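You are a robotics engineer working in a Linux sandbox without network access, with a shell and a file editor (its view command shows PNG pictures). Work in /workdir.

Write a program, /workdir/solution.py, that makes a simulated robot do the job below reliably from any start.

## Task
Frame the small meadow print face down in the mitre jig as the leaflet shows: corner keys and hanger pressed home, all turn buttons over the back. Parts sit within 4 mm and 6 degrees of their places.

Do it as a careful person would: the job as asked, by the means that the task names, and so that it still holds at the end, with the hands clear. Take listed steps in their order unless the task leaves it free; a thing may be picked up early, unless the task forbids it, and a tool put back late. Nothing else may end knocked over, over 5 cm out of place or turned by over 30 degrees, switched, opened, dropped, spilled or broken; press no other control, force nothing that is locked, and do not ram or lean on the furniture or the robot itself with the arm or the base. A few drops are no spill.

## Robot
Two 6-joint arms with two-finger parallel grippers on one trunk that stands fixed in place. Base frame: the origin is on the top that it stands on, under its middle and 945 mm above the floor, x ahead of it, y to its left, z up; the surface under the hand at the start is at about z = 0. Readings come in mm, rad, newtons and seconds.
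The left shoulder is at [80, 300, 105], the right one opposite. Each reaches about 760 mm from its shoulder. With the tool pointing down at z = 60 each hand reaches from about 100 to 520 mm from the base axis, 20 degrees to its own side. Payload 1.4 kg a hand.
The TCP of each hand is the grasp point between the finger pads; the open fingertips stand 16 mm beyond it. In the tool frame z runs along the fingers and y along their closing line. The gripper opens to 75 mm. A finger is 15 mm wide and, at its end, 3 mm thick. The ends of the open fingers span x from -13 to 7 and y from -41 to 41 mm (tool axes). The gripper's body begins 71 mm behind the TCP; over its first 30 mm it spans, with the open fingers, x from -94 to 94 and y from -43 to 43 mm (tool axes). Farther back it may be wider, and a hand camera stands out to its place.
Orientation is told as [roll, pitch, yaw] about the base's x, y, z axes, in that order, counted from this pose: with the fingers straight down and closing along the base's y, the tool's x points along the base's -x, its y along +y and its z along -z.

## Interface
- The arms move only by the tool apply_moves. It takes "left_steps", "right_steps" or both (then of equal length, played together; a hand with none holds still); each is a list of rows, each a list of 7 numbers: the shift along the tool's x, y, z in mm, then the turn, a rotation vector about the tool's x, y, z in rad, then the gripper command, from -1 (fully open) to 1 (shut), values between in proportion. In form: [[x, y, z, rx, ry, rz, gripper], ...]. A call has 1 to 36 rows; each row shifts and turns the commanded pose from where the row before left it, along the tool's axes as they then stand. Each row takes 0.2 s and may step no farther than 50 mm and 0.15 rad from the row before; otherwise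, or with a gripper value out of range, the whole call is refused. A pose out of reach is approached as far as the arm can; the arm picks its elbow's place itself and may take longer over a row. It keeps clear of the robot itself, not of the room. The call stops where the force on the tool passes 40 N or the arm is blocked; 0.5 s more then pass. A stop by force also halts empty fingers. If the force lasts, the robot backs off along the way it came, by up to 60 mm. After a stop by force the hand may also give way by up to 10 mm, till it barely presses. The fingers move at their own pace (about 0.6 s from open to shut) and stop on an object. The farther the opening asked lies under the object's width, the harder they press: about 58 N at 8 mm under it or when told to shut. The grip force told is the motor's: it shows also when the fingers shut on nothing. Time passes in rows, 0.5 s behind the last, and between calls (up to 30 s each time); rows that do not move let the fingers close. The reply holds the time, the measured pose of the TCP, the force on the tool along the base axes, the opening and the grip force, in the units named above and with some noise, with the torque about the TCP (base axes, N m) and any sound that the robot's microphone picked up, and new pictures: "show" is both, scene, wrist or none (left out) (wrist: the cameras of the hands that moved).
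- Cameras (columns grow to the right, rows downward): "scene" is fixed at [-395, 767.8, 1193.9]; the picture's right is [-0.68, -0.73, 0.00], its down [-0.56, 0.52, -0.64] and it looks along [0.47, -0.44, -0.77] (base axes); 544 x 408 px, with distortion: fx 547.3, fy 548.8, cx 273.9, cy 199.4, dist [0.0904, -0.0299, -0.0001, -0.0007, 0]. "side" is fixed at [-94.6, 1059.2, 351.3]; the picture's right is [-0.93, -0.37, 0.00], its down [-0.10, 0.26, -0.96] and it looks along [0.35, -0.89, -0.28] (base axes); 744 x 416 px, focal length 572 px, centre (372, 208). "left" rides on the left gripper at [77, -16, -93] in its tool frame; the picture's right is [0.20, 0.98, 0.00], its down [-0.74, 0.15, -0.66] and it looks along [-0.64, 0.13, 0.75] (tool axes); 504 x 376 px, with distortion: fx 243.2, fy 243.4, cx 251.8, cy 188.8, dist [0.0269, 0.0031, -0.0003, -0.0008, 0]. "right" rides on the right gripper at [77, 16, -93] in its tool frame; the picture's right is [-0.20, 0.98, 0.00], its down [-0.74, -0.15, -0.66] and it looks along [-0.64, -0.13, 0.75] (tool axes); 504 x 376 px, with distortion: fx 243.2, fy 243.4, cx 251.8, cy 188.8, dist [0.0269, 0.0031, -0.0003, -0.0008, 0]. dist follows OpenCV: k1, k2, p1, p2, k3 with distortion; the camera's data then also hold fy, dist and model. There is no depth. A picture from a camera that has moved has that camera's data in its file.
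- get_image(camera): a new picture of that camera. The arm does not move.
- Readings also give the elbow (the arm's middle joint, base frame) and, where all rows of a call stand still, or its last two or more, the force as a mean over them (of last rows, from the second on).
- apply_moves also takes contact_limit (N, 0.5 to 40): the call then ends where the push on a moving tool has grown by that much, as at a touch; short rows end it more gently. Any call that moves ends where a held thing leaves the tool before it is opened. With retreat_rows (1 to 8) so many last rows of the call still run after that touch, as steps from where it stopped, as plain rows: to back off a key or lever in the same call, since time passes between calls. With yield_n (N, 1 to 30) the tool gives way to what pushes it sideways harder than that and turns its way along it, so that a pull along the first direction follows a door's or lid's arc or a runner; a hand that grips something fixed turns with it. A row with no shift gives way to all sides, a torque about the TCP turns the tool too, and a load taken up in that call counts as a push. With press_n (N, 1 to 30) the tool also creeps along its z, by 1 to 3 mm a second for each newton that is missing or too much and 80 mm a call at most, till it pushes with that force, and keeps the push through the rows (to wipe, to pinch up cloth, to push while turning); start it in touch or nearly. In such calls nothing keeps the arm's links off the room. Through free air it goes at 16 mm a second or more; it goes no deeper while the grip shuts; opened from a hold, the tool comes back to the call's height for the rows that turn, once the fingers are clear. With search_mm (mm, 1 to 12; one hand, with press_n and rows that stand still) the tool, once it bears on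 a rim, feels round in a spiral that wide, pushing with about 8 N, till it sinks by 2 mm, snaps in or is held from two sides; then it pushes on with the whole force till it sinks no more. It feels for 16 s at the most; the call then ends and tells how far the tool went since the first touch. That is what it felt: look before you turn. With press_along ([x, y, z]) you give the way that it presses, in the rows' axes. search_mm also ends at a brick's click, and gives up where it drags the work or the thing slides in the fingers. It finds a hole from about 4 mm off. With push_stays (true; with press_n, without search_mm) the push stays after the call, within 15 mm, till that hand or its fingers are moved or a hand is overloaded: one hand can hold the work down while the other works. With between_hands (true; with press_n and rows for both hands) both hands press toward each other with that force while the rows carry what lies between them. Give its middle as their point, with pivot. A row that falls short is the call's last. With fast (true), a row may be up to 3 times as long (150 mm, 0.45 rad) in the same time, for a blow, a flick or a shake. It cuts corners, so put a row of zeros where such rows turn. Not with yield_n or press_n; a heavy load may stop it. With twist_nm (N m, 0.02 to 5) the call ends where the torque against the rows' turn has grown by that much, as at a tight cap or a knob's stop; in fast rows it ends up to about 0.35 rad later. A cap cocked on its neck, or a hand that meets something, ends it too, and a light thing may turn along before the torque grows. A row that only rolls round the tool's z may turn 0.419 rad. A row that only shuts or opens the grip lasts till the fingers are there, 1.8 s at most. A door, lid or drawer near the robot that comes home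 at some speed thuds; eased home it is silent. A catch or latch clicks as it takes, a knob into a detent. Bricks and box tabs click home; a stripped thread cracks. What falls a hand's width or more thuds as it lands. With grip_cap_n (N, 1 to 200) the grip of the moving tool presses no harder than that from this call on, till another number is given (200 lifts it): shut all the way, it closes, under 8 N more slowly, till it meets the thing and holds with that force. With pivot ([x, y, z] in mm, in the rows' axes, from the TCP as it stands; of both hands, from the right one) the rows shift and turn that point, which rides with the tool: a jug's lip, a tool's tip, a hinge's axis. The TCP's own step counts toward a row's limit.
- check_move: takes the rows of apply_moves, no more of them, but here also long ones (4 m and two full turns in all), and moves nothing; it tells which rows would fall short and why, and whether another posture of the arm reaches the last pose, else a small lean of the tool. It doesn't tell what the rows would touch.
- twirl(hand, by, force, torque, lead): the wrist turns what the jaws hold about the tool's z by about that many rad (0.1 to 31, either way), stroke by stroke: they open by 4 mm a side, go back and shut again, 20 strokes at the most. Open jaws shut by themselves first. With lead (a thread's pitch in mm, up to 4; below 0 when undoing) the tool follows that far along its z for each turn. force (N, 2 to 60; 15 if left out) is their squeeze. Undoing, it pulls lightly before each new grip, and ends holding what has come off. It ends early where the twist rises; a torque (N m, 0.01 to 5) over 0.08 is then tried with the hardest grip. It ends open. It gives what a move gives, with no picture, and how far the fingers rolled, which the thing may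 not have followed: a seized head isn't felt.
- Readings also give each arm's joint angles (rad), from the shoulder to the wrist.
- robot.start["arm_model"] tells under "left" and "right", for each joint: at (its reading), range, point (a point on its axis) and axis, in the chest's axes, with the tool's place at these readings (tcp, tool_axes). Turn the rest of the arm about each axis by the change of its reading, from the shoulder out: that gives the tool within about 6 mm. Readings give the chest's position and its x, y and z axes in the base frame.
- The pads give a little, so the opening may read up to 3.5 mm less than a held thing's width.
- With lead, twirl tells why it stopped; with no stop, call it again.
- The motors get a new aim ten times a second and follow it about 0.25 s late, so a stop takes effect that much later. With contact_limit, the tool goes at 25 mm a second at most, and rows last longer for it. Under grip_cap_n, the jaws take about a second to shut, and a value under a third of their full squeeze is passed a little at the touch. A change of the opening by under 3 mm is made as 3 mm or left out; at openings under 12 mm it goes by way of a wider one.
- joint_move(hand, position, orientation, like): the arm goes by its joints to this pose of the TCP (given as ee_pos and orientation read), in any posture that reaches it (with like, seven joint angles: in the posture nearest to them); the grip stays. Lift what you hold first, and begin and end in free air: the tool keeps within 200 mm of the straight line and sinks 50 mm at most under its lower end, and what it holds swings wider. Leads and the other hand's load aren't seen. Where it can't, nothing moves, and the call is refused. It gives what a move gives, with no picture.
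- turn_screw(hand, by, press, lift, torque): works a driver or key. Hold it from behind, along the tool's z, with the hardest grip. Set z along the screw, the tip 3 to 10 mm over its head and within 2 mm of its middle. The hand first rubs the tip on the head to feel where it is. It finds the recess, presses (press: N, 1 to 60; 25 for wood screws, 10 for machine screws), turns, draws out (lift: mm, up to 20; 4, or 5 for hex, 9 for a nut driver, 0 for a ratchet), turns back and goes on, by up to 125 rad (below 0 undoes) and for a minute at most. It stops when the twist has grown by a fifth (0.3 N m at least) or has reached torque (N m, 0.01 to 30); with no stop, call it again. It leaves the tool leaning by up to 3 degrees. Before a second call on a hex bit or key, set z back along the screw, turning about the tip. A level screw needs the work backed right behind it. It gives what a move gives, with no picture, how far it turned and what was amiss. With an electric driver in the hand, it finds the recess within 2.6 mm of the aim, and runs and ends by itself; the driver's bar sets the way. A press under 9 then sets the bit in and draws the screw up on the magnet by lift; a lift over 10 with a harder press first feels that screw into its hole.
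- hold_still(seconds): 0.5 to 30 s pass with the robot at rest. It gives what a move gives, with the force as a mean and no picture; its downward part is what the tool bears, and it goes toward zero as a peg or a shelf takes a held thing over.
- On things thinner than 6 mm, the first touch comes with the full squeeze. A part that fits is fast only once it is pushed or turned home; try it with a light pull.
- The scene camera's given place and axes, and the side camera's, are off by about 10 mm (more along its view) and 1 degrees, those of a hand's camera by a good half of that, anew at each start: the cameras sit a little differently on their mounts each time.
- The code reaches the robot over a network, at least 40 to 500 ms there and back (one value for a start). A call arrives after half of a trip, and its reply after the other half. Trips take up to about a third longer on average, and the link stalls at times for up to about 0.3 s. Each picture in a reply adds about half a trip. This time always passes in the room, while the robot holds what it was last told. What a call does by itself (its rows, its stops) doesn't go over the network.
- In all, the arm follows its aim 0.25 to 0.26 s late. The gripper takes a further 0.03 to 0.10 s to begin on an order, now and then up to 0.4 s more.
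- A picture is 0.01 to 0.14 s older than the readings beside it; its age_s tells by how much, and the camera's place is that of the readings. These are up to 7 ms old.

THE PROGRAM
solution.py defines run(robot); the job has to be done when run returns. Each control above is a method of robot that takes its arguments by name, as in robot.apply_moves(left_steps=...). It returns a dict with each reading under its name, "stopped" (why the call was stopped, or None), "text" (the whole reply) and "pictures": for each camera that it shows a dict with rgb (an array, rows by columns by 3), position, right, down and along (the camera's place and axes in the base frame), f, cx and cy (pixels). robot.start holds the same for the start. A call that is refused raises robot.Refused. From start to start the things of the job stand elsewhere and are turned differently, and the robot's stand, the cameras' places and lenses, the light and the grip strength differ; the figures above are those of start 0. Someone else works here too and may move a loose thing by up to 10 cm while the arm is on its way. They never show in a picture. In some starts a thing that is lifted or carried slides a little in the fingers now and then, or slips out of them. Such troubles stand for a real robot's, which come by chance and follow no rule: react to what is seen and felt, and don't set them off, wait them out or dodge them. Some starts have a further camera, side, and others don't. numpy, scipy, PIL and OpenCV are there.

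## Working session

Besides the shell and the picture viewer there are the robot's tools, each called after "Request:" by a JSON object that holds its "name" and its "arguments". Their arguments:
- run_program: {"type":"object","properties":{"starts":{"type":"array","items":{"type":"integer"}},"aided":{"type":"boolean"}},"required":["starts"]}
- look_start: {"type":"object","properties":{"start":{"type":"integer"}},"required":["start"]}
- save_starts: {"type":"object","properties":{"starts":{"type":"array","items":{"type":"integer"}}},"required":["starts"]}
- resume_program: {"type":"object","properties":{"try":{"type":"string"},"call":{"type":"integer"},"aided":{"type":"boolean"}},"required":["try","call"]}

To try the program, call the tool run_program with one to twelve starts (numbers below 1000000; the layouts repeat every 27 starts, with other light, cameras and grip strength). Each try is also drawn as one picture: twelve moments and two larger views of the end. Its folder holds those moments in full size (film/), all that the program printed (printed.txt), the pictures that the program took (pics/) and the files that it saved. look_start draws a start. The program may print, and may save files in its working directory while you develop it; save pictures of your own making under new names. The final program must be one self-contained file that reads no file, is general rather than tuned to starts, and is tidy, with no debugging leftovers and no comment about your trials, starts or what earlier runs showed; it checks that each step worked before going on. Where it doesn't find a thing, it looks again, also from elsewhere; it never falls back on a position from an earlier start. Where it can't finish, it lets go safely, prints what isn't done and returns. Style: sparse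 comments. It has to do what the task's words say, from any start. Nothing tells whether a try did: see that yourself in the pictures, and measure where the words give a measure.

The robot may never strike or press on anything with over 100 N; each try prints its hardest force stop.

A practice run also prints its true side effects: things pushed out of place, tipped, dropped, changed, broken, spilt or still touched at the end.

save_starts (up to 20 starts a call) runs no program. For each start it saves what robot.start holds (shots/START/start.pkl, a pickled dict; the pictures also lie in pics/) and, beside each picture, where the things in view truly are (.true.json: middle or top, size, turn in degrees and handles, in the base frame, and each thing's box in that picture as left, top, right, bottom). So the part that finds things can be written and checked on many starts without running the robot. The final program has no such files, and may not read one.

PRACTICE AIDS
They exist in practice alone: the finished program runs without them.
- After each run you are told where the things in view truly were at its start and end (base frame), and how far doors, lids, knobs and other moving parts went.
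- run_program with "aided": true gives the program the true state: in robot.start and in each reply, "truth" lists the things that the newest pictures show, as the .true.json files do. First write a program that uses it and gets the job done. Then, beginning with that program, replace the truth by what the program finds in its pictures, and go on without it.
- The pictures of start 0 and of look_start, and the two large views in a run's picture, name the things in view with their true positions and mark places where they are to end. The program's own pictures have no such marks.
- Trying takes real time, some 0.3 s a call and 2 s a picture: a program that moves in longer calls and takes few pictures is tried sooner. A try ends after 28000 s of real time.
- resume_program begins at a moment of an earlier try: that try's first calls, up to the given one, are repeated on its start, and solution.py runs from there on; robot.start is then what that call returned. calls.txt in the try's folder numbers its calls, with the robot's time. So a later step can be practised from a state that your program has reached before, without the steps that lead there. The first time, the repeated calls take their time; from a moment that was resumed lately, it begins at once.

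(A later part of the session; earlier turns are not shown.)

```bash
cd /workdir; cat src/e_arm.py src/f_job.py
```

```text
# ---------------------------------------------------------------- moving an arm

FRICTION = np.array([4.2, 15, 6, 7.5, 7.5, 7]) / 1000
SCATTER = np.array([1.2, 3, 6, 4, 2, 2]) / 1000
OPEN = 75.


class Slipped(Failed):
    """The held thing left the fingers."""


def box(T, x0, x1, y0, y1, z0, z1):
    """An obstacle: the pose of its middle, inverted, and its half sizes."""
    low, high = np.array([x0, y0, z0]), np.array([x1, y1, z1])
    return inv(T @ pose((low + high) / 2)), abs(high - low) / 2


def box_gaps(balls, boxes):
    """Least distance from balls (x, y, z, radius) to each box."""
    M, half = np.array([b[0] for b in boxes]), np.array([b[1] for b in boxes])
    d = abs(balls[:, :3] @ M[:, :3, :3].transpose(0, 2, 1) + M[:, None, :3, 3]) - half[:, None]
    return (norm(np.maximum(d, 0), axis=2) + np.minimum(d.max(2), 0) - balls[:, 3]).min(1)


def ball_gap(a, b):
    return (norm(a[:, None, :3] - b[None, :, :3], axis=2) - a[:, 3:] - b[:, 3]).min()


def beads(points, radius, step):
    """Balls along a polyline."""
    points = np.array(points, float)
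    P = np.vstack([np.linspace(a, b, int(norm(b - a) / step) + 2) for a, b in zip(points, points[1:])])
    return np.c_[P, np.full(len(P), radius)]


def moved(T, balls):
    return np.c_[app(T, balls[:, :3]), balls[:, 3]]


FINGER_BALLS = np.vstack([beads([(4, 1.5, -58), (4, 1.5, 14.5), (-5, 1.5, 14.5), (-33, 3, -16), (-78, 5, -60)], 1.5, 11),
                          beads([(4, 3, 3), (4, 7, -14), (4, 23, -52), (4, 23, -66), (-75, 20, -66)], 1.5, 14)])


class Arm:
    def __init__(self, job, name):
        self.job, self.name, self.side = job, name, 1 if name == 'left' else -1
        self.cal, self.mount = Calibration(self.side), nominal_mount(self.side)
        self.fix, self.way, self.droop, self.q = np.eye(4), np.zeros(6), np.zeros(6), None
        self.gap, self.load, self.hold = OPEN, None, np.eye(4)
        self.update(job.robot.start)
        self.aim, self.aim_known = self.read, False
        self.body = np.array([(x, y, -82, 24) for x in (-72, -40, -8) for y in (-22, 22)] +
                             [(-44, 0, -118, 34), (77, -16 * self.side, -97, 21), (35, -8 * self.side, -105, 16)], float)

    def update(self, reply):
        self.read = pose(reply[self.name + '_ee_pos'], Rotation.from_euler('xyz', reply[self.name + '_orientation']).as_matrix() @ DOWN)
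        q = joints_for(self.side, self.read)
        if self.q is not None:
            self.way = np.clip(self.way + (q - self.q) / .0024, -1, 1)
        self.q, self.opening = q, reply[self.name + '_opening']
        self.force = np.array(reply[self.name + '_contact_force'])

    @property
    def T(self):
        return self.fix @ self.cal.pose(self.q, self.way)

    @property
    def other(self):
        return self.job.right if self.side > 0 else self.job.left

    def joints(self, T, way=0.):
        return self.cal.joints(inv(self.fix) @ T, way)

    # clearance

    def hand_balls(self, gap=None):
        fingers = FINGER_BALLS + [0, (self.gap if gap is None else gap) / 2, 0, 0]
        return np.vstack([fingers, fingers * [1, -1, 1, 1], self.body])

    def balls(self, q, gap=None, loaded=True):
        T, P, A = chain(self.side, q + self.cal.offset)
        links = [np.c_[np.linspace(P[1], P[2], 5), [45] * 5], np.c_[np.linspace(P[2], P[3], 6), [50, 45, 40, 36, 36, 40]],
                 [(*P[4], 36), (*(P[4] + 48 * A[4]), 36), (*(P[3] + 40 * A[4]), 32)]]
        hand = self.hand_balls(gap)
        if loaded and self.load:
            hand = np.vstack([hand, moved(self.hold, self.load.kind.balls)])
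        return moved(self.fix @ self.cal.base, np.vstack([moved(T, hand)] + links))

    def clearance(self, q, gap=None, skip=(), other=True):
        """Least distance from the arm and its load to the room, the robot's mast and the other arm."""
        if margin(q) < 0:
            return -np.inf
        B, skip = self.balls(q, gap), (*skip, self.load)
        least = min(box_gaps(B, [b for name, b in self.job.obstacles.items() if name not in skip]).min(),
                    (norm(B[:, :2], axis=1) - B[:, 3]).min() - 65,
                    ball_gap(B[:-14], np.array([(60, 300 * self.side, z, 62) for z in (20, 70, 115)])))
        return min(least, ball_gap(B, self.other.balls(self.other.q)) - 10) if other else least

    def room(self, T, gap=None, skip=(), other=False):
        return self.clearance(self.joints(T), gap, skip, other)

    # rows

    def send(self, aims, gap=None, **options):
        """Plays these commanded poses; gives the reply."""
        self.gap = self.gap if gap is None else gap
        grip = float(np.clip(1 - 2 * self.gap / OPEN, -1, 1))
        path = [self.aim]
        for aim in aims:
            distance, angle = apart(path[-1], aim)
            n, last = int(max(distance / 45, angle / 8)) + 1, path[-1]
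            path += [blend(last, aim, (i + 1) / n) for i in range(n)]
        rows = [[*map(float, untwist(inv(a) @ b)), grip] for a, b in zip(path, path[1:])]
        for i in range(0, len(rows), 36):
            reply = self.job.call('apply_moves', **{self.name + '_steps': rows[i:i + 36]}, **options)
            short = any('reach' in key for key in reply)
            if reply['stopped'] or short:
                self.aim, self.aim_known = self.read, False
                if 'contact_limit' in options and not short:
                    return reply
                raise Failed(f"the {self.name} arm was stopped: {reply['stopped'] or 'out of reach'}")
        self.aim = path[-1]
        return reply

    def aim_at(self, q):
        return chain(self.side, np.clip(q, LOW - .03, HIGH + .03))[0]

    def lag(self):
        """How far each joint's command leads it, beyond what holds it against gravity."""
        return joints_for(self.side, self.aim) - self.q - self.droop

    def follow(self, qs, learn=True, **options):
        """Goes through these joint angles, leading each joint by its friction."""
        lead, aims, first, last = np.clip(self.lag() / FRICTION, -1, 1), [], self.q, self.q
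        for q in qs:
            lead = np.clip(lead + (q - last) / .002, -1, 1)
            aims.append(self.aim_at(q + self.droop + lead * FRICTION))
            last = q
        reply = self.send(aims + aims[-1:], **options)
        if learn and not options:
            self.droop = self.droop + .4 * (abs(self.q - first) > .015) * np.clip(self.lag() - lead * FRICTION, -.02, .02)
        return reply

    def settle(self, T, across=.5, height=.8, angle=.8, point=(0, 0, TIP), tries=14):
        """Brings a point of the tool to its place in small steps, by the joints that are likeliest to get it there."""
        weights = 1 / np.r_[across, across, height, [rad(angle)] * 3]
        for _ in range(tries):
            now = self.T
            e = np.r_[app(T, point) - app(now, point), rotvec(T[:3, :3] @ now[:3, :3].T)] * weights
            if max(norm(e[:2]), abs(e[2]), norm(e[3:])) < 1:
                return True
            ideal, P, A = chain(self.side, self.q + self.cal.offset)
            J = np.c_[np.cross(A, app(ideal, point) - P), A].T * weights[:, None]
            options = []
            for used in list(itertools.product((False, True), repeat=6))[1:]:
                dq = np.zeros(6)
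                dq[list(used)] = np.linalg.lstsq(J[:, used], e, rcond=None)[0]
                scatter = np.minimum(SCATTER, .4 * SCATTER + .4 * abs(dq)) * used
                options.append((norm(e - J @ dq) ** 2 + norm(J * scatter) ** 2, dq))
            dq = min(options, key=lambda o: o[0])[1]
            lag, sign = self.lag(), np.sign(dq)
            lag = np.where(dq == 0, lag, sign * np.clip(lag * sign, .8 * FRICTION, FRICTION + .02))
            self.send([self.aim_at(self.q + self.droop + lag + dq)] * 2)
        return False

    def wiggle(self, T, radius, turns=2, start=None):
        """Circles on the way to a pose, so that friction holds neither the joints nor a part that is being set in."""
        angles = np.arange(8 * turns + 3) * np.pi / 4
        radii = radius * np.minimum(1, np.minimum(angles + .8, angles[-1] - angles) / 2.3)
        centres = [T if start is None else blend(start, T, t) for t in ramp(angles, 0, angles[-8])]
        qs = [self.joints(shift(r * np.cos(a), r * np.sin(a)) @ centre) for r, a, centre in zip(radii, angles, centres)]
        if min(map(margin, qs)) < -.03:
            return self.move(T)
        self.send([self.aim_at(q + self.droop) for q in qs])

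    def line(self, T, step=25., start=None):
        start = self.T if start is None else start
        distance, angle = apart(start, T)
        n = int(max(distance / step, angle / min(6, step / 2))) + 1
        return [self.joints(blend(start, T, (i + 1) / n)) for i in range(n)]

    def move(self, T, step=15., **options):
        """Straight to a pose, without looking for obstacles."""
        qs = self.line(T, step)
        if min(map(margin, qs)) < -.03:
            raise Failed(f'the {self.name} arm cannot reach')
        return self.follow(qs, **options)

    def above(self, T, height):
        """The pose so much higher, leaning forward where the arm is at its end."""
        heading = rad(self.heading_to(T[:3, 3]))
        for lean in range(0, 50, 4):
            goal = pose(T[:3, 3] + UP * height, rot(rad(lean) * np.array([np.sin(heading), -np.cos(heading), 0])) @ T[:3, :3])
            if margin(self.joints(goal)) > .01:
                return goal
        raise Failed(f'the {self.name} arm cannot rise')

    def lift(self, height, step=15.):
        first = shift(z=min(height, 25)) @ self.T
        if height > 25 and margin(self.joints(first)) > 0:
            return self.follow(self.line(first, step) + self.line(self.above(self.T, height), step, first))
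        return self.move(self.above(self.T, height), step)

    def fingers(self, gap):
        self.send([self.aim] * 3, gap)

    def push(self, force):
        """Bears down till something snaps home or the force is reached, and comes back; tells whether it snapped."""
        start, depth, snapped = self.aim, 0., False
        while not snapped and self.force[2] < force and depth < 85:
            depth += np.clip((force - self.force[2]) / 1.2, 3, 12)
            snapped = 'snap' in (self.send([shift(z=-depth) @ start] * 3).get('heard') or '')
            say('push', depth, self.force, app(self.T, (0, 0, TIP)), snapped)
        self.send([shift(z=-depth * t) @ start for t in (.7, .4, .1)])
        return snapped

    def renew_aim(self):
        """A stop or a push leaves the commanded pose unknown; this sets it anew, in free air."""
        if not self.aim_known:
            angles = Rotation.from_matrix(self.read[:3, :3] @ DOWN).as_euler('xyz')
            aim = self.read
            self.job.call('joint_move', hand=self.name, position=aim[:3, 3].tolist(), orientation=angles.tolist(),
                          like=self.job.reply[self.name + '_joint angles'])
            self.aim, self.aim_known = aim, True

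    # planning

    def between(self, a, b):
        n = int(max(abs(b - a).max() / .09, apart(chain(self.side, a)[0], chain(self.side, b)[0])[0] / 28)) + 1
        return [a + (b - a) * (i + 1) / n for i in range(n)]

    def route(self, goal, skip=()):
        """Legs of joint angles that lead to the goal, clear of everything."""
        start = self.q
        ends = self.clearance(np.clip(start, LOW, HIGH), skip=skip), self.clearance(goal, skip=skip)
        if ends[1] < 0:
            raise Failed(f'the {self.name} arm has no room at its goal')
        near = [chain(self.side, q)[0][:3, 3] for q in (start, goal)]

        def free(qs):
            for q in qs:
                if margin(q) < -.035:
                    return False
                p = chain(self.side, q)[0][:3, 3]
                need = min([18] + [e - 3 + .15 * norm(p - at) for e, at in zip(ends, near)])
                if self.clearance(np.clip(q, LOW, HIGH), skip=skip) < need:
                    return False
            return True

        line = self.line(self.fix @ self.cal.pose(goal))
        if free(line) and abs(np.diff([start] + line, axis=0)).max() < .3:
            return [line]
        if free(self.between(start, goal)):
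            return [self.between(start, goal)]
        trees = [(start, None)], [(goal, None)]
        for i in range(1500):
            spread = .15 + i / 400
            target = np.clip(start + (goal - start) * self.job.random.random() +
                             self.job.random.normal(0, spread, 6) * [1, .8, .8, 1, .6, 1], LOW, HIGH)
            joined = []
            for tree in trees:
                node = min(tree, key=lambda n: norm(n[0] - target))
                if free(self.between(node[0], target)[::-1]):
                    tree.append((target, node))
                    joined.append(tree[-1])
            if len(joined) == 2:
                path = []
                for node in joined:
                    path.reverse()
                    while node:
                        path.append(node[0])
                        node = node[1]
                legs, i = [], 0
                while i < len(path) - 1:
                    j = next(j for j in range(len(path) - 1, i, -1) if j <= i + 1 or free(self.between(path[i], path[j])))
                    legs.append(self.between(path[i], path[j]))
                    i = j
                return legs
        raise Failed(f'the {self.name} arm finds no way')

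    def travel(self, T, skip=()):
        if apart(self.T, T)[0] > 90:
            self.fix = np.eye(4)
        if self.other.in_way(self, T):
            self.other.park()
        for leg in self.route(self.joints(T), skip):
            self.follow(leg)
        self.renew_aim()

    def in_way(self, mover, T):
        if self.load is not None or margin(mover.joints(T)) < 0:
            return False
        return ball_gap(mover.balls(mover.joints(T)), self.balls(self.q)) < 60

    def park(self):
        q = np.array([.3 * self.side, -.55, 1.85, 1.35, 0, 0])
        if abs(self.q - q).max() > .1:
            for leg in self.route(q):
                self.follow(leg)
            self.renew_aim()

    # looking

    def look(self):
        self.send([self.aim])
        data = self.job.call('get_image', camera=self.name)['pictures'][self.name]
        pic = Picture(data, self.mount, self.opening, self.T @ self.mount)
        pic.data, self.picture = data, pic
        pic.hide(np.vstack([self.balls(self.q)[-14:], self.other.balls(self.other.q, loaded=False)]))
        return pic

    def viewpoint(self, target, distance, heading, tilt, roll=0., ahead=20.):
        """Tool pose whose camera has the target this far off, in the free part of its picture."""
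        R = downward((0, 0, 0), heading, tilt, roll)[:3, :3]
        ray = R @ np.array([-np.sin(rad(ahead)), .06 * self.side, np.cos(rad(ahead))])
        return pose(np.asarray(target) - ray * distance - R @ self.mount[:3, 3], R)

    def heading_to(self, p):
        return np.degrees(np.arctan2(p[1] - 300 * self.side, p[0] - 60))

    def view(self, target, distance, heading=None, tilt=0., ahead=20.):
        """Goes to the nearest possible viewpoint to the one asked for, and takes a picture."""
        self.gap = self.gap if self.load else OPEN
        heading = self.heading_to(target) if heading is None else heading
        options = itertools.product((0, 15, -15, 30, -30, 50, -50, 75, -75, 105, -105, 180), (0, -15, 10, 20, 32, 45),
                                    (0, 25, 55, 90), (0, -12, 12))
        for dh, dt, dd, da in sorted(options, key=lambda o: abs(o[0]) + 2 * abs(o[1]) + .7 * o[2] + 1.5 * abs(o[3])):
            T = self.viewpoint(target, distance + dd, heading + dh, tilt + dt, 0, ahead + da)
            if margin(self.joints(T)) > .03 and self.room(T, other=self.other.load is not None) > 14:
                self.travel(T)
                return self.job.look(self)
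        raise Failed(f'the {self.name} arm cannot look there')


# ---------------------------------------------------------------- the job

class Station:
    """The robot, the jig and what stands around them."""

    def __init__(self, robot):
        self.robot, self.reply, self.calibrated = robot, robot.start, False
        self.random = np.random.default_rng(0)
        self.left, self.right = Arm(self, 'left'), Arm(self, 'right')
        self.arms = self.left, self.right
        room = np.eye(4)
        self.obstacles = {'bench': box(room, -300, 900, -1200, 1200, -100, 0), 'wall': box(room, 640, 900, -1200, 1200, 0, 900),
                          'leaflet': box(room, 430, 640, -330, 380, 0, 150), 'unseen': box(room, 230, 640, -700, 700, 0, 135)}

    def call(self, name, **arguments):
        reply = getattr(self.robot, name)(**arguments)
        if 'left_ee_pos' in reply:
            self.reply = reply
            for arm in self.arms:
                arm.update(reply)
        return reply

    def look(self, arm):
        return arm.look()

    def spot_jig(self, pic):
        """The jig's fit in a picture, starting from its arrow on the blue plate."""
        best = None
        for blob in pic.blobs('yellow', 120):
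            P = pic.on_level(blob, JIG_LEVEL + PLATE_TOP)
            middle = P.mean(0)
            around = pic.read('blue', middle + np.array(ring(circle(45), 0)))
            if (around > .5).sum() < 9:
                continue
            for yaw in range(0, 360, 20):
                T = flat(middle[0], middle[1], JIG_LEVEL, yaw)
                probes = app(T, ring([(22, 0), (3, 18), (3, -18), (-22, 0), (-12, 20), (-12, -20), (22, 17), (22, -17)], PLATE_TOP))
                if np.nansum((pic.read('yellow', probes) - .5) * np.repeat([1, -1], 4)) > 2.4:
                    fit = Fit([pic], JIG, T, [20, 20, 25, 6, 6, 10], (25, 16, 10, 6, 3, 2))
                    best = fit if best is None or fit.count > best.count else best
        return best if best and best.share > .6 and best.count > 150 else None

    def find_jig(self):
        for arm in self.arms:
            arm.lift(50)
        for arm in self.arms:
            arm.park()
        for y, arm in itertools.product((60, -60, 180), self.arms):
            fit = self.spot_jig(arm.view((300, y * arm.side, 0), 360, -60 * arm.side, 15))
            if fit:
                return flat(*fit.T[:2, 3], JIG_LEVEL, yaw_of(fit.T))
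        raise Failed('the jig was not found')

    def set_jig(self, J):
        self.jig = J
        self.obstacles['jig'] = box(J, -108, 108, -135, 135, -JIG_LEVEL, 0)
        self.obstacles['plate'] = box(J, -58, 58, -84, 84, 0, PLATE_TOP)
        for a, b in itertools.product((1, -1), repeat=2):
            self.obstacles[f'side block {a} {b}'] = box(J, a * 90, a * 104, b * 70, b * 129, 0, 10)
            self.obstacles[f'end block {a} {b}'] = box(J, a * 45, a * 104, b * 115, b * 129, 0, 10)
        self.obstacles['leaflet'] = box(J @ shift(135, 0, -JIG_LEVEL) @ turn(y=27), 0, 200, -225, 225, 0, 320)

    def calibration_poses(self, arm, count):
        """Well spread views of the jig."""
        poses = []
        for _ in range(3000):
            heading, tilt, roll, distance = self.random.uniform((-115, -15, -25, 185), (115, 50, 25, 260))
            T = arm.viewpoint(self.jig[:3, 3], distance, arm.heading_to(self.jig[:3, 3]) + heading, tilt, roll)
            if margin(arm.joints(T)) > .1 and arm.room(T) > 25:
                poses.append(T)
            if len(poses) == 150:
                break
        Q = np.array([arm.joints(T) for T in poses]) * [3, 2, 2, 1.5, 1.5, 1]
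        chosen = [int(norm(Q - Q.mean(0), axis=1).argmin())]
        while len(chosen) < count:
            chosen.append(int(norm(Q[:, None] - Q[chosen], axis=2).min(1).argmax()))
        return [poses[i] for i in sorted(chosen, key=lambda i: Q[i, 5])]

    def calibrate(self):
        """Learns where each camera sits and how each arm's readings err, from views of the jig."""
        rough = self.find_jig()
        self.set_jig(rough)
        self.obstacles['unseen'] = box(np.eye(4), 230, 640, -700, rough[1, 3] - 160, 0, 135)
        self.obstacles['low'] = box(np.eye(4), 0, 640, -700, 750, 0, 30)
        views, x = [], np.zeros(63)
        for arm in self.arms:
            arm.other.park()
            shots = []
            for i, T in enumerate(self.calibration_poses(arm, 9)):
                arm.gap = (OPEN, 45)[i % 2]
                arm.travel(T)
                shots.append((arm.look(), arm.q, arm.way))
            arm.mount, share = fit_mount([s[0] for s in shots], arm.side)
            for pic, q, way in shots:
                pic = Picture(pic.data, arm.mount, pic.opening, arm.cal.pose(q, way) @ arm.mount)
                fit = self.spot_jig(pic)
                if fit:
                    views.append((arm.side, q, way, arm.mount @ inv(pic.T) @ fit.T))
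            if share < .5 or sum(v[0] == arm.side for v in views) < 5:
                raise Failed(f'the {arm.name} camera could not be calibrated')
            for _ in range(2):
                x, cals, J = fit_calibration(views, rough, x)
            self.left.cal, self.right.cal = cals[1], cals[-1]
            self.set_jig(J)
            arm.gap = OPEN
            arm.park()
        self.calibrated = True
```

```bash
cd /workdir; cat src/g_things.py src/h_handling.py src/i_frame.py
```

```text
# ---------------------------------------------------------------- finding the loose parts

class Kind:
    """A sort of part: its looks, its extent, and how it can be gripped."""

    def __init__(self, name, shape, extent, balls, width=0., grasps=(), turns=(0,)):
        self.name, self.shape, self.extent, self.balls = name, shape, extent, balls
        self.width, self.grasps, self.turns = width, grasps, turns


class Thing:
    def __init__(self, kind, T, score=0.):
        self.kind, self.T, self.score, self.placed = kind, T, score, False

    def box(self):
        return box(self.T, *self.kind.extent)

    def distance(self, p):
        return box_gaps(np.array([[*p, 0]]), [self.box()])[0]


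def grasp(x, y, z, heading, pitch):
    """Tool pose on a part, with the fingers' lowest corner at height z."""
    return downward((x, y, z + 5.7 * abs(np.sin(rad(pitch)))), heading, pitch) @ shift(z=-TIP)


def moulding_kind(name):
    half = LENGTHS[name] / 2
    balls = np.vstack([beads([(14 - half, 0, 11), (half - 14, 0, 11)], 15, 14), beads([(3 - half, -12, 11), (half - 3, -12, 11)], 5, 60)])
    grasps = [(abs(x) / 20 + (pitch / 14) ** 2, grasp(x, -3, 10.5, heading, pitch))
              for x in (0, 22, -22, 40, -40) for heading in (0, 180) for pitch in (0, 12, 25, 40, -10)]
    return Kind(name, MOULDINGS[name], (-half, half, -15, 15, 0, DEPTH), balls, 24., grasps)


def edge_grasp(name, x, y, direction):
    """Tool pose that pinches a sheet at this point of its edge, the fingers pointing this way in its plane."""
    return flat(x, y, THICKNESS[name] / 2, direction) @ pose(R=np.array([[0., 0, 1], [-1, 0, 0], [0, -1, 0]])) @ shift(z=BITE - TIP)


def sheet_kind(name):
    w, h = SHEET
    outline = ring(rect(-w, w, -h, h, 6), 1)
    balls = np.vstack([beads(outline + outline[:1], 8, 20), beads([(0, -45, 1), (0, 45, 1)], 8, 50)])
    grasps = [(abs(y + 35) / 40 + abs(pitch) / 15, edge_grasp(name, w, y, 180 + pitch)) for y in (-65, -35, -22) for pitch in (0, 12, 22, 30, 38)]
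    return Kind(name, SHEETS[name], (-w, w, -h, h, 0, THICKNESS[name]), balls, THICKNESS[name], grasps)


BITE = 13.
KINDS = {name: moulding_kind(name) for name in LENGTHS} | {name: sheet_kind(name) for name in THICKNESS}
KINDS['key'] = Kind('key', KEY, (-10, 10, -6, 6, 0, 16), beads([(-5, 0, 7), (5, 0, 7)], 7, 10), 20.,
                    [(abs(pitch) / 10, grasp(0, 0, 8, heading, pitch)) for heading in (90, -90) for pitch in (0, 10, 22, 35, -10)],
                    (0, 180))
KINDS['hanger'] = Kind('hanger', HANGER, (-9, 28, -9, 9, 0, 9), beads([(0, 0, 7), (20, 0, 7)], 8, 10), 18.,
                       [(abs(pitch) / 10 + abs(wrap(heading, 180)) / 15, grasp(0, 0, 2.5, heading, pitch))
                        for heading in (0, 180, 20, -20, 160, -160) for pitch in (0, 10, 22, 35, -10)])


def lying(T, level):
    return flat(T[0, 3], T[1, 3], level, yaw_of(T))


def spot_mouldings(pics, level=0., cell=2.5):
    """Mouldings in these pictures: a match of their footprints in a view from above, then of their outlines."""
    X, Y = np.meshgrid(np.arange(-40, 660, cell), np.arange(-720, 880, cell), indexing='ij')
    total, count = np.zeros(X.shape), np.zeros(X.shape)
    for pic in pics:
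        seen = np.minimum(*[pic.read('solid', np.stack([X, Y, X * 0 + level + z], -1)) for z in (3, 18)])
        weight = ~np.isnan(seen) / (1 + (np.hypot(X - pic.T[0, 3], Y - pic.T[1, 3]) / 200) ** 4)
        total, count = total + weight * np.nan_to_num(seen - .5), count + weight
    top = (total / (count + .01)).astype(np.float32)
    u, v = np.meshgrid(*[np.arange(-56, 57) * cell] * 2, indexing='ij')
    guesses = []
    for name, length in LENGTHS.items():
        scores = []
        for yaw in rad(np.arange(0, 180, 4)):
            along, across = abs(u * np.cos(yaw) + v * np.sin(yaw)) - length / 2, abs(v * np.cos(yaw) - u * np.sin(yaw))
            parts = (along < -20) & (across < 9), (along < -20) & (across > 18) & (across < 26), (along > 0) & (along < 18) & (across < 12)
            kernel = sum(w * part / part.sum() for w, part in zip((1.2, -.5, -.3), parts))
            scores.append(cv2.filter2D(top, -1, kernel.astype(np.float32), borderType=cv2.BORDER_CONSTANT))
        best, yaws = np.max(scores, 0), np.argmax(scores, 0) * 4.
        for i, j in np.argwhere((best > .42) & (best == cv2.dilate(best, np.ones((9, 9))))):
            guesses.append((best[i, j], KINDS[name], flat(X[i, j], Y[i, j], level, yaws[i, j])))
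    found = []
    for _, kind, T in sorted(guesses, key=lambda g: -g[0])[:24]:
        if any(thing.distance(T[:3, 3]) < 3 for thing in found):
            continue
        others = [(thing.kind.shape, thing.T) for thing in found]
        near = sorted((pic for pic in pics if pic.pixels(app(T, [(x, 0, 10) for x in (-80, -40, 0, 40, 80)]))[1].sum() > 1),
                      key=lambda pic: norm(pic.T[:3, 3] - T[:3, 3]))[:3]
        fit = max((Fit(near, kind.shape.among(S, others), S, [10, 5, 1, .5, .5, 4], (10, 6, 4, 2))
                   for S in (T @ shift(y=3), T @ turn(z=180) @ shift(y=3))), key=lambda fit: fit.share)
        fit = best_fit(near, kind.shape.among(fit.T, others), [fit.T @ shift(x) for x in (0, 6, -6)], [5, 2, 1, .5, .5, 1], good=.7)
        beyond = app(fit.T, [[(a * (kind.extent[1] + 6), -6, z) for z in (2, 11, 20)] for a in (1, -1)])
        if fit.share > .5 and fit.count > 60 and np.any([pic.read('solid', beyond) < .2 for pic in pics], (0, 2)).all():
            found.append(Thing(kind, lying(fit.T, level), fit.share * fit.count ** .5))
    return found


def spot_small(pic, level=0., near=None, kinds=('key', 'hanger')):
    """Keys and hangers in a picture, by the silhouettes of its yellow patches."""
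    found = []
    for blob in pic.blobs('yellow', 35):
        middle = pic.on_level(blob.mean(0), level + 7)
        distance = norm(middle - pic.T[:3, 3])
        if distance > 430 or not 100 < len(blob) * (distance / pic.f[0]) ** 2 < 900 or (near is not None and norm(middle - near) > 130):
            continue
        r = int(30 * pic.f[0] / distance)
        uv = (blob.mean(0).round() + np.stack(np.meshgrid(*[np.arange(-r, r + 1, 1 + r // 25)] * 2), -1)).reshape(-1, 2)
        uv = uv[(uv >= 0).all(1) & (uv < pic.size).all(1)]
        uv = uv[grab(pic.hidden, uv) < .5]
        D, yellow = pic.ray(uv), grab(pic.maps['yellow'], uv)
        guesses = []
        for kind in map(KINDS.get, kinds):
            for yaw in range(0, 360 // len(kind.turns), 12):
                T = flat(middle[0], middle[1], level, yaw) @ shift(-np.mean(kind.extent[:2]) * .7)
                inside = kind.shape.seen_material(inv(pic.T) @ T, D) != 'none'
                guesses.append((np.minimum(inside, yellow).sum() / np.maximum(inside, yellow).sum(), kind, T))
        fits = [(Fit([pic], kind.shape, T, [4, 4, .5, .5, .5, 12], (5, 3, 2, 2)), kind)
                for overlap, kind, T in sorted(guesses, key=lambda g: -g[0])[:5] if overlap > .5]
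        if fits:
            fit, kind = max(fits, key=lambda f: f[0].share)
            if fit.share > .6 and fit.count > 14:
                found.append(Thing(kind, lying(fit.T, level), fit.share * fit.count ** .5))
    return found


def rack_shape(names):
    shape = Shape().join(HOLDER)
    for name in set(names) - {'glazing'}:
        shape.join(SHEETS[name], in_rack(name))
    return shape


def spot_rack(pic, names):
    """Fit of the rack with these sheets in it, from the best match of its brown parts."""
    shape, best, guesses = rack_shape(names), None, []
    for blob in sorted(pic.blobs('solid', 350), key=len, reverse=True):
        guess = pic.on_level(blob.mean(0), 35)
        if 200 < guess[0] < 640 and all(norm(guess - other) > 110 for other in guesses):
            guesses.append(guess)
    for guess in guesses[:2]:
        middle, r = pic.pixels(np.array([[*guess[:2], 50.]]))[0][0], int(190 * pic.f[0] / norm(pic.T[:3, 3] - guess))
        uv = (middle + np.stack(np.meshgrid(*[np.arange(-r, r, max(3, r // 22))] * 2), -1)).reshape(-1, 2)
        uv = uv[(uv >= 0).all(1) & (uv < pic.size).all(1)]
        uv = uv[grab(pic.hidden, uv) < .5] if len(uv) else uv
        if len(uv) < 200:
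            continue
        D, brown = pic.ray(uv), grab(pic.maps['solid'], uv)

        def score(v):
            seen = shape.seen_material(inv(pic.T) @ flat(v[0], v[1], 0, v[2]), D)
            return np.where((seen == 'holder') | (seen == 'back'), brown - .45, -.2 * brown * (seen != 'none')).sum()

        starts = [np.array([guess[0] + x, guess[1] + y, yaw]) for x in (-50, 0, 50) for y in range(-90, 91, 18) for yaw in (-30, -15, 0, 15, 30)]
        for v in sorted(starts, key=score)[-3:]:
            for step in 16, 8, 8, 4, 4, 2:
                v = max((v + np.array(d) * [1.5, .7, .5] * step for d in itertools.product((0, -1, 1), repeat=3)), key=score)
            fit = Fit([pic], shape, flat(v[0], v[1], 0, v[2]), [6, 6, 2, .4, .4, 3], (9, 6, 4, 3, 2))
            best = fit if best is None or fit.count * fit.share > best.count * best.share else best
    return best if best and best.share > .55 and best.count > 150 else None


# ---------------------------------------------------------------- picking and placing

class Lost(Failed):
    """A part is not where it was."""


class Handler(Station):
    """Keeps track of the loose parts and carries them."""

    def __init__(self, robot):
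        super().__init__(robot)
        self.things, self.rack, self.racked = [], None, {}

    def put(self, thing, T):
        thing.T = T
        self.obstacles[thing] = thing.box()
        if thing not in self.things:
            self.things.append(thing)

    def forget(self, thing):
        self.things.remove(thing)
        del self.obstacles[thing]

    def named(self, *names):
        return [thing for thing in self.things if thing.kind.name in names]

    def scene(self, thing, T):
        """The thing's shape at T among whatever may hide it."""
        held = [arm.load for arm in self.arms]
        others = [(t.kind.shape, t.T) for t in self.things if t is not thing and t not in held and t.distance(T[:3, 3]) < 170]
        return thing.kind.shape.among(T, others + [(JIG, self.jig)] * bool(norm(T[:2, 3] - self.jig[:2, 3]) < 200))

    def level_at(self, p):
        x, y, _ = abs(app(inv(self.jig), p))
        return JIG_LEVEL + PLATE_TOP if x < 58 and y < 84 else JIG_LEVEL if x < 108 and y < 135 else 0.

    def spot(self, pics, names):
        """Adds the parts of these sorts that are new in the pictures."""
        if names[0] in LENGTHS:
            found = spot_mouldings(pics)
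        else:
            found = [t for t in spot_small(pics[-1]) if box_gaps(np.array([[*t.T[:3, 3], 0]]), [self.obstacles['leaflet']])[0] > 0]
        for thing in found:
            rivals = [other for other in self.things if other.distance(thing.T[:3, 3]) < 9]
            if -20 < thing.T[0, 3] < 600 and all(not other.placed and other.score < thing.score for other in rivals):
                for other in rivals:
                    self.forget(other)
                self.put(thing, thing.T)

    def vantages(self, arm, cells):
        """Poses from which this arm's camera looks at the bench, each with how well it shows each cell."""
        pic, found = Picture(arm.picture.data, arm.mount, OPEN), []
        for _ in range(700):
            x, y, heading, tilt, roll, distance = self.random.uniform((80, -150, -115, -15, -35, 270), (480, 680, 115, 40, 35, 370))
            target = np.array([x, y * arm.side, 0])
            T = arm.viewpoint(target, distance, arm.heading_to(target) + heading, tilt, roll)
            q = arm.joints(T)
            if margin(q) > .05 and T[2, 3] > 150 and arm.clearance(q, OPEN, other=False) > 25:
                pic.T = T @ arm.mount
                rays = cells - pic.T[:3, 3]
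                seen = pic.pixels(cells)[1] & ~covered(rays, moved(pose(-pic.T[:3, 3]), arm.balls(q)[-14:]))
                if self.racked:
                    M, half = box(self.rack, -90, 90, -82, 78, 0, 134)
                    seen &= cast(np.c_[np.vstack([np.eye(3), -np.eye(3)]), -np.tile(half, 2)] @ M, pic.T[:3, 3], rays) > 1
                found.append((arm, T, seen * ramp(norm(rays, axis=1), 470, 380) * ramp(-rays[:, 2] / norm(rays, axis=1), .55, .75)))
        return found

    def search(self, wanted, near, spread=230.):
        """Looks over the bench, first around a place, till the wanted number of each sort is known."""
        cells = np.array([(x, y, 10.) for x in range(20, 620, 25) for y in range(-640, 760, 25)])
        cells = cells[(abs(app(inv(self.jig), cells)[:, :2] - [400, 0]) > [270, 220]).any(1)]
        weight = np.exp(-.5 * (norm((cells - near)[:, :2], axis=1) / spread) ** 2) + .01
        pics, vantages = [], []
        while any(len(self.named(name)) < n for name, n in wanted.items()):
            if len(pics) == 20:
                raise Failed('not found: ' + ', '.join(name for name, n in wanted.items() if len(self.named(name)) < n))
            vantages = vantages or [v for arm in self.arms for v in self.vantages(arm, cells)]
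            arm, T, seen = vantages.pop(int(np.argmax([v[2] @ weight for v in vantages])))
            arm.gap = OPEN
            arm.travel(T)
            pics.append(self.look(arm))
            weight *= 1 - .85 * seen
            self.spot(pics[-6:], list(wanted))

    def look(self, arm):
        """A picture; if the jig is in it, it corrects the arm's idea of where it is."""
        pic = arm.look()
        if self.calibrated and norm(pic.T[:3, 3] - self.jig[:3, 3]) < 330:
            for holder in self.arms:
                if holder.load:
                    holder.load.T = holder.T @ holder.hold
            others = [(t.kind.shape, t.T) for t in self.things if t.distance(self.jig[:3, 3]) < 170]
            fit = Fit([pic], JIG.among(self.jig, others), self.jig, [.7, .7, .5, .1, .1, .12], (5, 3, 2, 2))
            say('anchor', fit.share, fit.count, tw(inv(self.jig) @ fit.T))
            if fit.share > .6 and fit.count > 50:
                arm.fix = self.jig @ inv(fit.T) @ arm.fix
                pic.T = arm.T @ arm.mount
        return pic

    def refit(self, thing, pics, slack=(5, 5, 1.2, .5, .5, 5)):
        starts = [thing.T @ shift(x) for x in (0, -4, 4, -9, 9)]
        fit = best_fit(pics, self.scene(thing, thing.T), starts, slack, (10, 7, 5, 3, 2))
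        say('refit', fit.share, fit.count, tw(inv(thing.T) @ fit.T))
        return fit.T if fit.share > .55 and fit.count > 14 else None

    def grips(self, arm, thing, T, among=None):
        """Cost of each grasp by which this arm can take or leave the thing at T."""
        costs = {}
        for i in range(len(thing.kind.grasps)) if among is None else among:
            cost, G = thing.kind.grasps[i]
            q = arm.joints(T @ G)
            spare = min(margin(q), margin(arm.joints(shift(z=22) @ T @ G)))
            if spare > .02:
                room = arm.clearance(q, thing.kind.width + 12, (thing, 'low', 'bench', 'plate', 'jig'), False)
                if room > 1:
                    costs[i] = cost + .15 / min(spare, .3) + 6 / min(room, 8)
        return costs

    def rests(self, thing, on_plate):
        """Free places to change the grip at: on the jig's centre plate, or on the bench beside the jig."""
        if not on_plate:
            side = np.sign(thing.T[1, 3] - self.jig[1, 3])
            places = [flat(x, side * y, -JIG_LEVEL, yaw) for x in (-60, 10) for y in (200, 270, 340) for yaw in range(0, 360, 20)]
        elif thing.kind.name in LENGTHS:
            places = [flat(0, y, PLATE_TOP, yaw) for y in (0, 12, 24, 38, -24) for yaw in range(0, 360, 15)]
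        else:
            places = [flat(x, y, PLATE_TOP, yaw) for x, y in ((0, 55), (0, -55), (-30, -45), (-30, 45)) for yaw in range(0, 360, 30)]
        skip = thing, 'low', 'bench', *('plate', 'jig') * on_plate
        boxes = [b for name, b in self.obstacles.items() if name not in skip]
        return [self.jig @ T for T in places if box_gaps(moved(self.jig @ T, thing.kind.balls), boxes).min() > (4 if on_plate else 15)]

    def plan(self, thing, goal):
        """Cost, arm, grasp and end of the first carry on the best way to the goal, and whether it is the last."""
        starts = {arm: self.grips(arm, thing, thing.T) for arm in self.arms}
        goals = [goal @ turn(z=a) for a in thing.kind.turns]
        ways = [(starts[arm][i] + cost, arm, i, T, True) for arm in self.arms for T in goals
                for i, cost in self.grips(arm, thing, T, starts[arm]).items()]
        ends = [(arm, self.grips(arm, thing, T)) for arm in self.arms for T in goals]
        for on_plate in True, False:
            if min([np.inf] + [way[0] for way in ways]) < (12 if on_plate else 25):
                break
            for T in self.rests(thing, on_plate):
                firsts = [(starts[arm][i] + cost, arm, i) for arm in self.arms for i, cost in self.grips(arm, thing, T, starts[arm]).items()]
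                seconds = firsts and [costs[i] + cost for arm, costs in ends for i, cost in self.grips(arm, thing, T, costs).items()]
                ways += [(7 + cost + min(seconds), arm, i, T, False) for cost, arm, i in firsts if seconds]
        return min(ways, key=lambda way: way[0]) if ways else (np.inf, None, None, None, False)

    def pick(self, arm, thing, G):
        """Looks again from close by and grips; False if the thing lies elsewhere now."""
        kind = thing.kind
        arm.gap = OPEN
        arm.travel(arm.above(thing.T @ G, 60))
        for height in (16,) if kind.name in LENGTHS else (20, 16):
            T = self.refit(thing, [self.look(arm)])
            if T is None:
                raise Lost(f'the {kind.name} is gone')
            distance, angle = apart(T, thing.T)
            self.put(thing, lying(T, (T[2, 3] + self.level_at(T[:3, 3])) / 2))
            if distance > 9 or angle > 12:
                return False
            goal = thing.T @ G
            arm.gap = kind.width + 15
            arm.move(shift(z=height) @ goal)
        arm.settle(shift(z=16) @ goal, 1.5, 3, 1.5, tries=4)
        arm.move(goal)
        arm.settle(goal, 1, 1, 1.5, tries=4)
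        if apart(arm.T, goal)[0] < 3.5:
            hold = inv(arm.T) @ thing.T
            arm.fingers(0)
            say('grip', arm.opening, tw(inv(goal) @ arm.T))
            if -4.5 < arm.opening - kind.width < 2:
                arm.load, arm.hold = thing, squared(hold, G)
                arm.lift(65)
                return True
            arm.fingers(kind.width + 15)
        arm.lift(60)
        raise Lost(f'the {kind.name} was missed')

    def check_hold(self, arm):
        """Measures how the load sits in the fingers; gives the picture."""
        thing = arm.load
        if arm.opening < thing.kind.width - 5:
            raise Slipped(f'the {thing.kind.name} slipped out')
        pic = self.look(arm)
        pads = arm.T @ shift(z=TIP - 4)
        T = arm.T @ arm.hold
        shape = Shape().join(thing.kind.shape, inv(pads) @ T)
        fit = best_fit([pic], shape, [pads @ shift(x) for x in (0, -3, 3)], [2, .2, .8, .2, .6, .2])
        if fit.share < .75:
            starts = [pads @ shift(x) @ turn(y=a) for a in (0, -10, 10, -20, 20) for x in (0, -6, 6, -12, 12)]
            slid = best_fit([pic], shape, starts, [5, .2, 4, .2, 8, .2], (16, 11, 7, 5, 3, 2))
            fit = slid if slid.share > fit.share + .08 else fit
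        say('hold', fit.share, fit.count, tw(inv(pads) @ fit.T))
        if fit.share > .5:
            arm.hold = inv(arm.T) @ fit.T @ inv(pads) @ T
        return pic

    def let_go(self, arm, T):
        thing = arm.load
        arm.fingers(thing.kind.width + 11)
        arm.load = None
        self.put(thing, T)

    def bear(self, arm, T, across=None, **tolerances):
        """Takes the load straight to this pose, closely if a tolerance is given; gives its offset from it."""
        arm.move(T @ inv(arm.hold), 8)
        if across:
            arm.settle(T @ inv(arm.hold), across, point=arm.hold[:3, 3], **tolerances)
        return self.offset(arm, T)

    def offset(self, arm, T):
        error = inv(T) @ arm.T @ arm.hold
        say('offset', tw(error), arm.force)
        return error[:3, 3]

    def stand_back(self, arm, thing):
        """Rises from a thing that was let go, and looks from two sides how it lies."""
        arm.lift(25)
        arm.gap = OPEN
        arm.lift(35)
        pics, middle = [self.look(arm)], thing.T[:3, 3]
        heading = yaw_of(arm.T @ pose(R=DOWN))
        heading += 75 * np.sign(wrap(arm.heading_to(middle) - heading))
        pics.append(arm.view(middle, 150 + thing.kind.extent[1] / 2, heading, 10))
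        T = self.refit(thing, pics, (3, 3, 3, 3, 3, 3))
        if T is None:
            raise Lost(f'the {thing.kind.name} is not where it was put')
        self.put(thing, T)

    def set_down(self, arm, goal):
        thing = arm.load
        self.bear(arm, shift(z=7) @ goal, 1.5, height=3, angle=1.5, tries=3)
        self.bear(arm, shift(z=-1.5) @ goal)
        self.let_go(arm, lying(arm.T @ arm.hold, goal[2, 3]))
        arm.lift(40)

    def bring(self, name, count, goal, fit_in):
        """Carries one of so many parts of a sort over its goal, where fit_in sets it in and tells whether that worked."""
        near = goal[:3, 3]
        for _ in range(10):
            self.search({name: count}, near, 90)
            ways = [(self.plan(thing, goal), thing) for thing in self.named(name) if not thing.placed]
            (cost, arm, i, T, last), thing = min(ways, key=lambda way: way[0][0])
            if arm is None:
                raise Failed(f'no way was found to carry the {name}')
            say('plan', name, thing.T[:3, 3], cost, arm.name, i, T[:3, 3], yaw_of(T), last)
            try:
                if self.pick(arm, thing, thing.kind.grasps[i][1]):
                    arm.travel(arm.above(T @ inv(arm.hold), 45))
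                    pic = self.check_hold(arm)
                    if not last:
                        self.set_down(arm, T)
                    elif fit_in(arm, T, pic):
                        thing.placed = True
                        return thing
            except (Lost, Slipped) as trouble:
                say('TROUBLE', trouble)
                near = (thing.T if isinstance(trouble, Lost) else arm.T)[:3, 3]
                arm.load = None
                self.forget(thing)
        raise Failed(f'the {name} could not be fitted')


def squared(hold, G):
    """How a thing sits once the pads have centred and aligned it: only the shifts and the turn in their plane remain."""
    v = untwist(hold @ G)
    return twist(v * [1, 0, 1, 0, 1, 0]) @ inv(G)


# ---------------------------------------------------------------- the frame

class Joiner(Handler):
    """Lays the mouldings and keys their corners."""

    def lay_moulding(self, arm, goal, pic):
        thing = arm.load
        for offset, across in ((0, -6, 28), 1.5), ((0, -6, 15), None), ((0, -.6, 14), 1.), ((0, 0, 9), .6):
            self.bear(arm, goal @ pose(offset), across, height=2, angle=.6, tries=5)
        tool = goal @ inv(arm.hold)
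        for radius, height in (3, 8), (6, 2), (10, 4), (10, 7):
            arm.wiggle(shift(z=-5) @ tool, radius, 3, shift(z=height) @ tool)
            if self.offset(arm, goal)[2] < .8:
                break
        self.let_go(arm, goal)
        self.stand_back(arm, thing)
        ends = [(x, 0, 0) for x in thing.kind.extent[:2]]
        return (abs(app(inv(goal) @ thing.T, ends) - ends) < [2, 1.6, 2.3]).all()

    def enter(self, arm, goal, height):
        """Lowers the load from this height into a close fit; tells whether it went in."""
        self.bear(arm, shift(z=height + 3) @ goal, .4, height=1, angle=1)
        tool = shift(z=-3) @ goal @ inv(arm.hold)
        arm.move(tool, 4)
        for radius in 2.5, 4:
            if self.offset(arm, goal)[2] < height - 2.2:
                break
            arm.wiggle(shift(z=-1) @ tool, radius)
        if height - 5 < self.offset(arm, goal)[2] < height - 1.5:
            arm.push(16)
        return self.offset(arm, goal)[2] < height - 3.5

    def press_home(self, arm, top):
        """Pushes on a point with the shut fingertips; tells whether something snapped."""
        tool = pose(top + [0, 0, 4], arm.T[:3, :3]) @ shift(z=-TIP)
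        arm.move(shift(z=14) @ tool)
        arm.fingers(0)
        arm.move(tool)
        arm.settle(tool, 1, 2, 2, tries=5)
        snapped = arm.push(30)
        arm.move(shift(z=14) @ tool)
        return snapped

    def press_key(self, arm, goal, pic):
        thing = arm.load
        for _ in range(3):
            corner = goal @ shift(z=-16)
            slot = Fit([pic], KEY_SLOT.among(corner, [(KEY, arm.T @ arm.hold)]), corner, [1, 1, .2, 0, 0, 1], (5, 3, 2, 2))
            say('slot', slot.share, slot.count, tw(inv(corner) @ slot.T))
            goal = lying(slot.T, goal[2, 3]) if slot.share > .5 else goal
            if self.enter(arm, goal, 6):
                break
            arm.lift(35)
            pic = self.check_hold(arm)
        else:
            raise Failed('a key does not enter its slot')
        home = shift(z=-8) @ goal
        self.let_go(arm, home)
        if self.press_home(arm, app(home, (0, 0, 17))):
            return True
        self.stand_back(arm, thing)
        say('key', tw(inv(home) @ thing.T))
        return apart(home, thing.T)[0] < 1.8

    def lay_mouldings(self):
        self.search({'short': 2, 'long': 2}, self.jig[:3, 3] + [0, 330, 0])
        for name, slot in SIDES.values():
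            self.bring(name, 2, self.jig @ slot, self.lay_moulding)

    def set_keys(self):
        self.search({'key': 4, 'hanger': 1}, self.jig[:3, 3] + [-40, -300, 0])
        for corner in CORNERS:
            self.bring('key', 4, self.jig @ corner @ shift(z=16), self.press_key)
```

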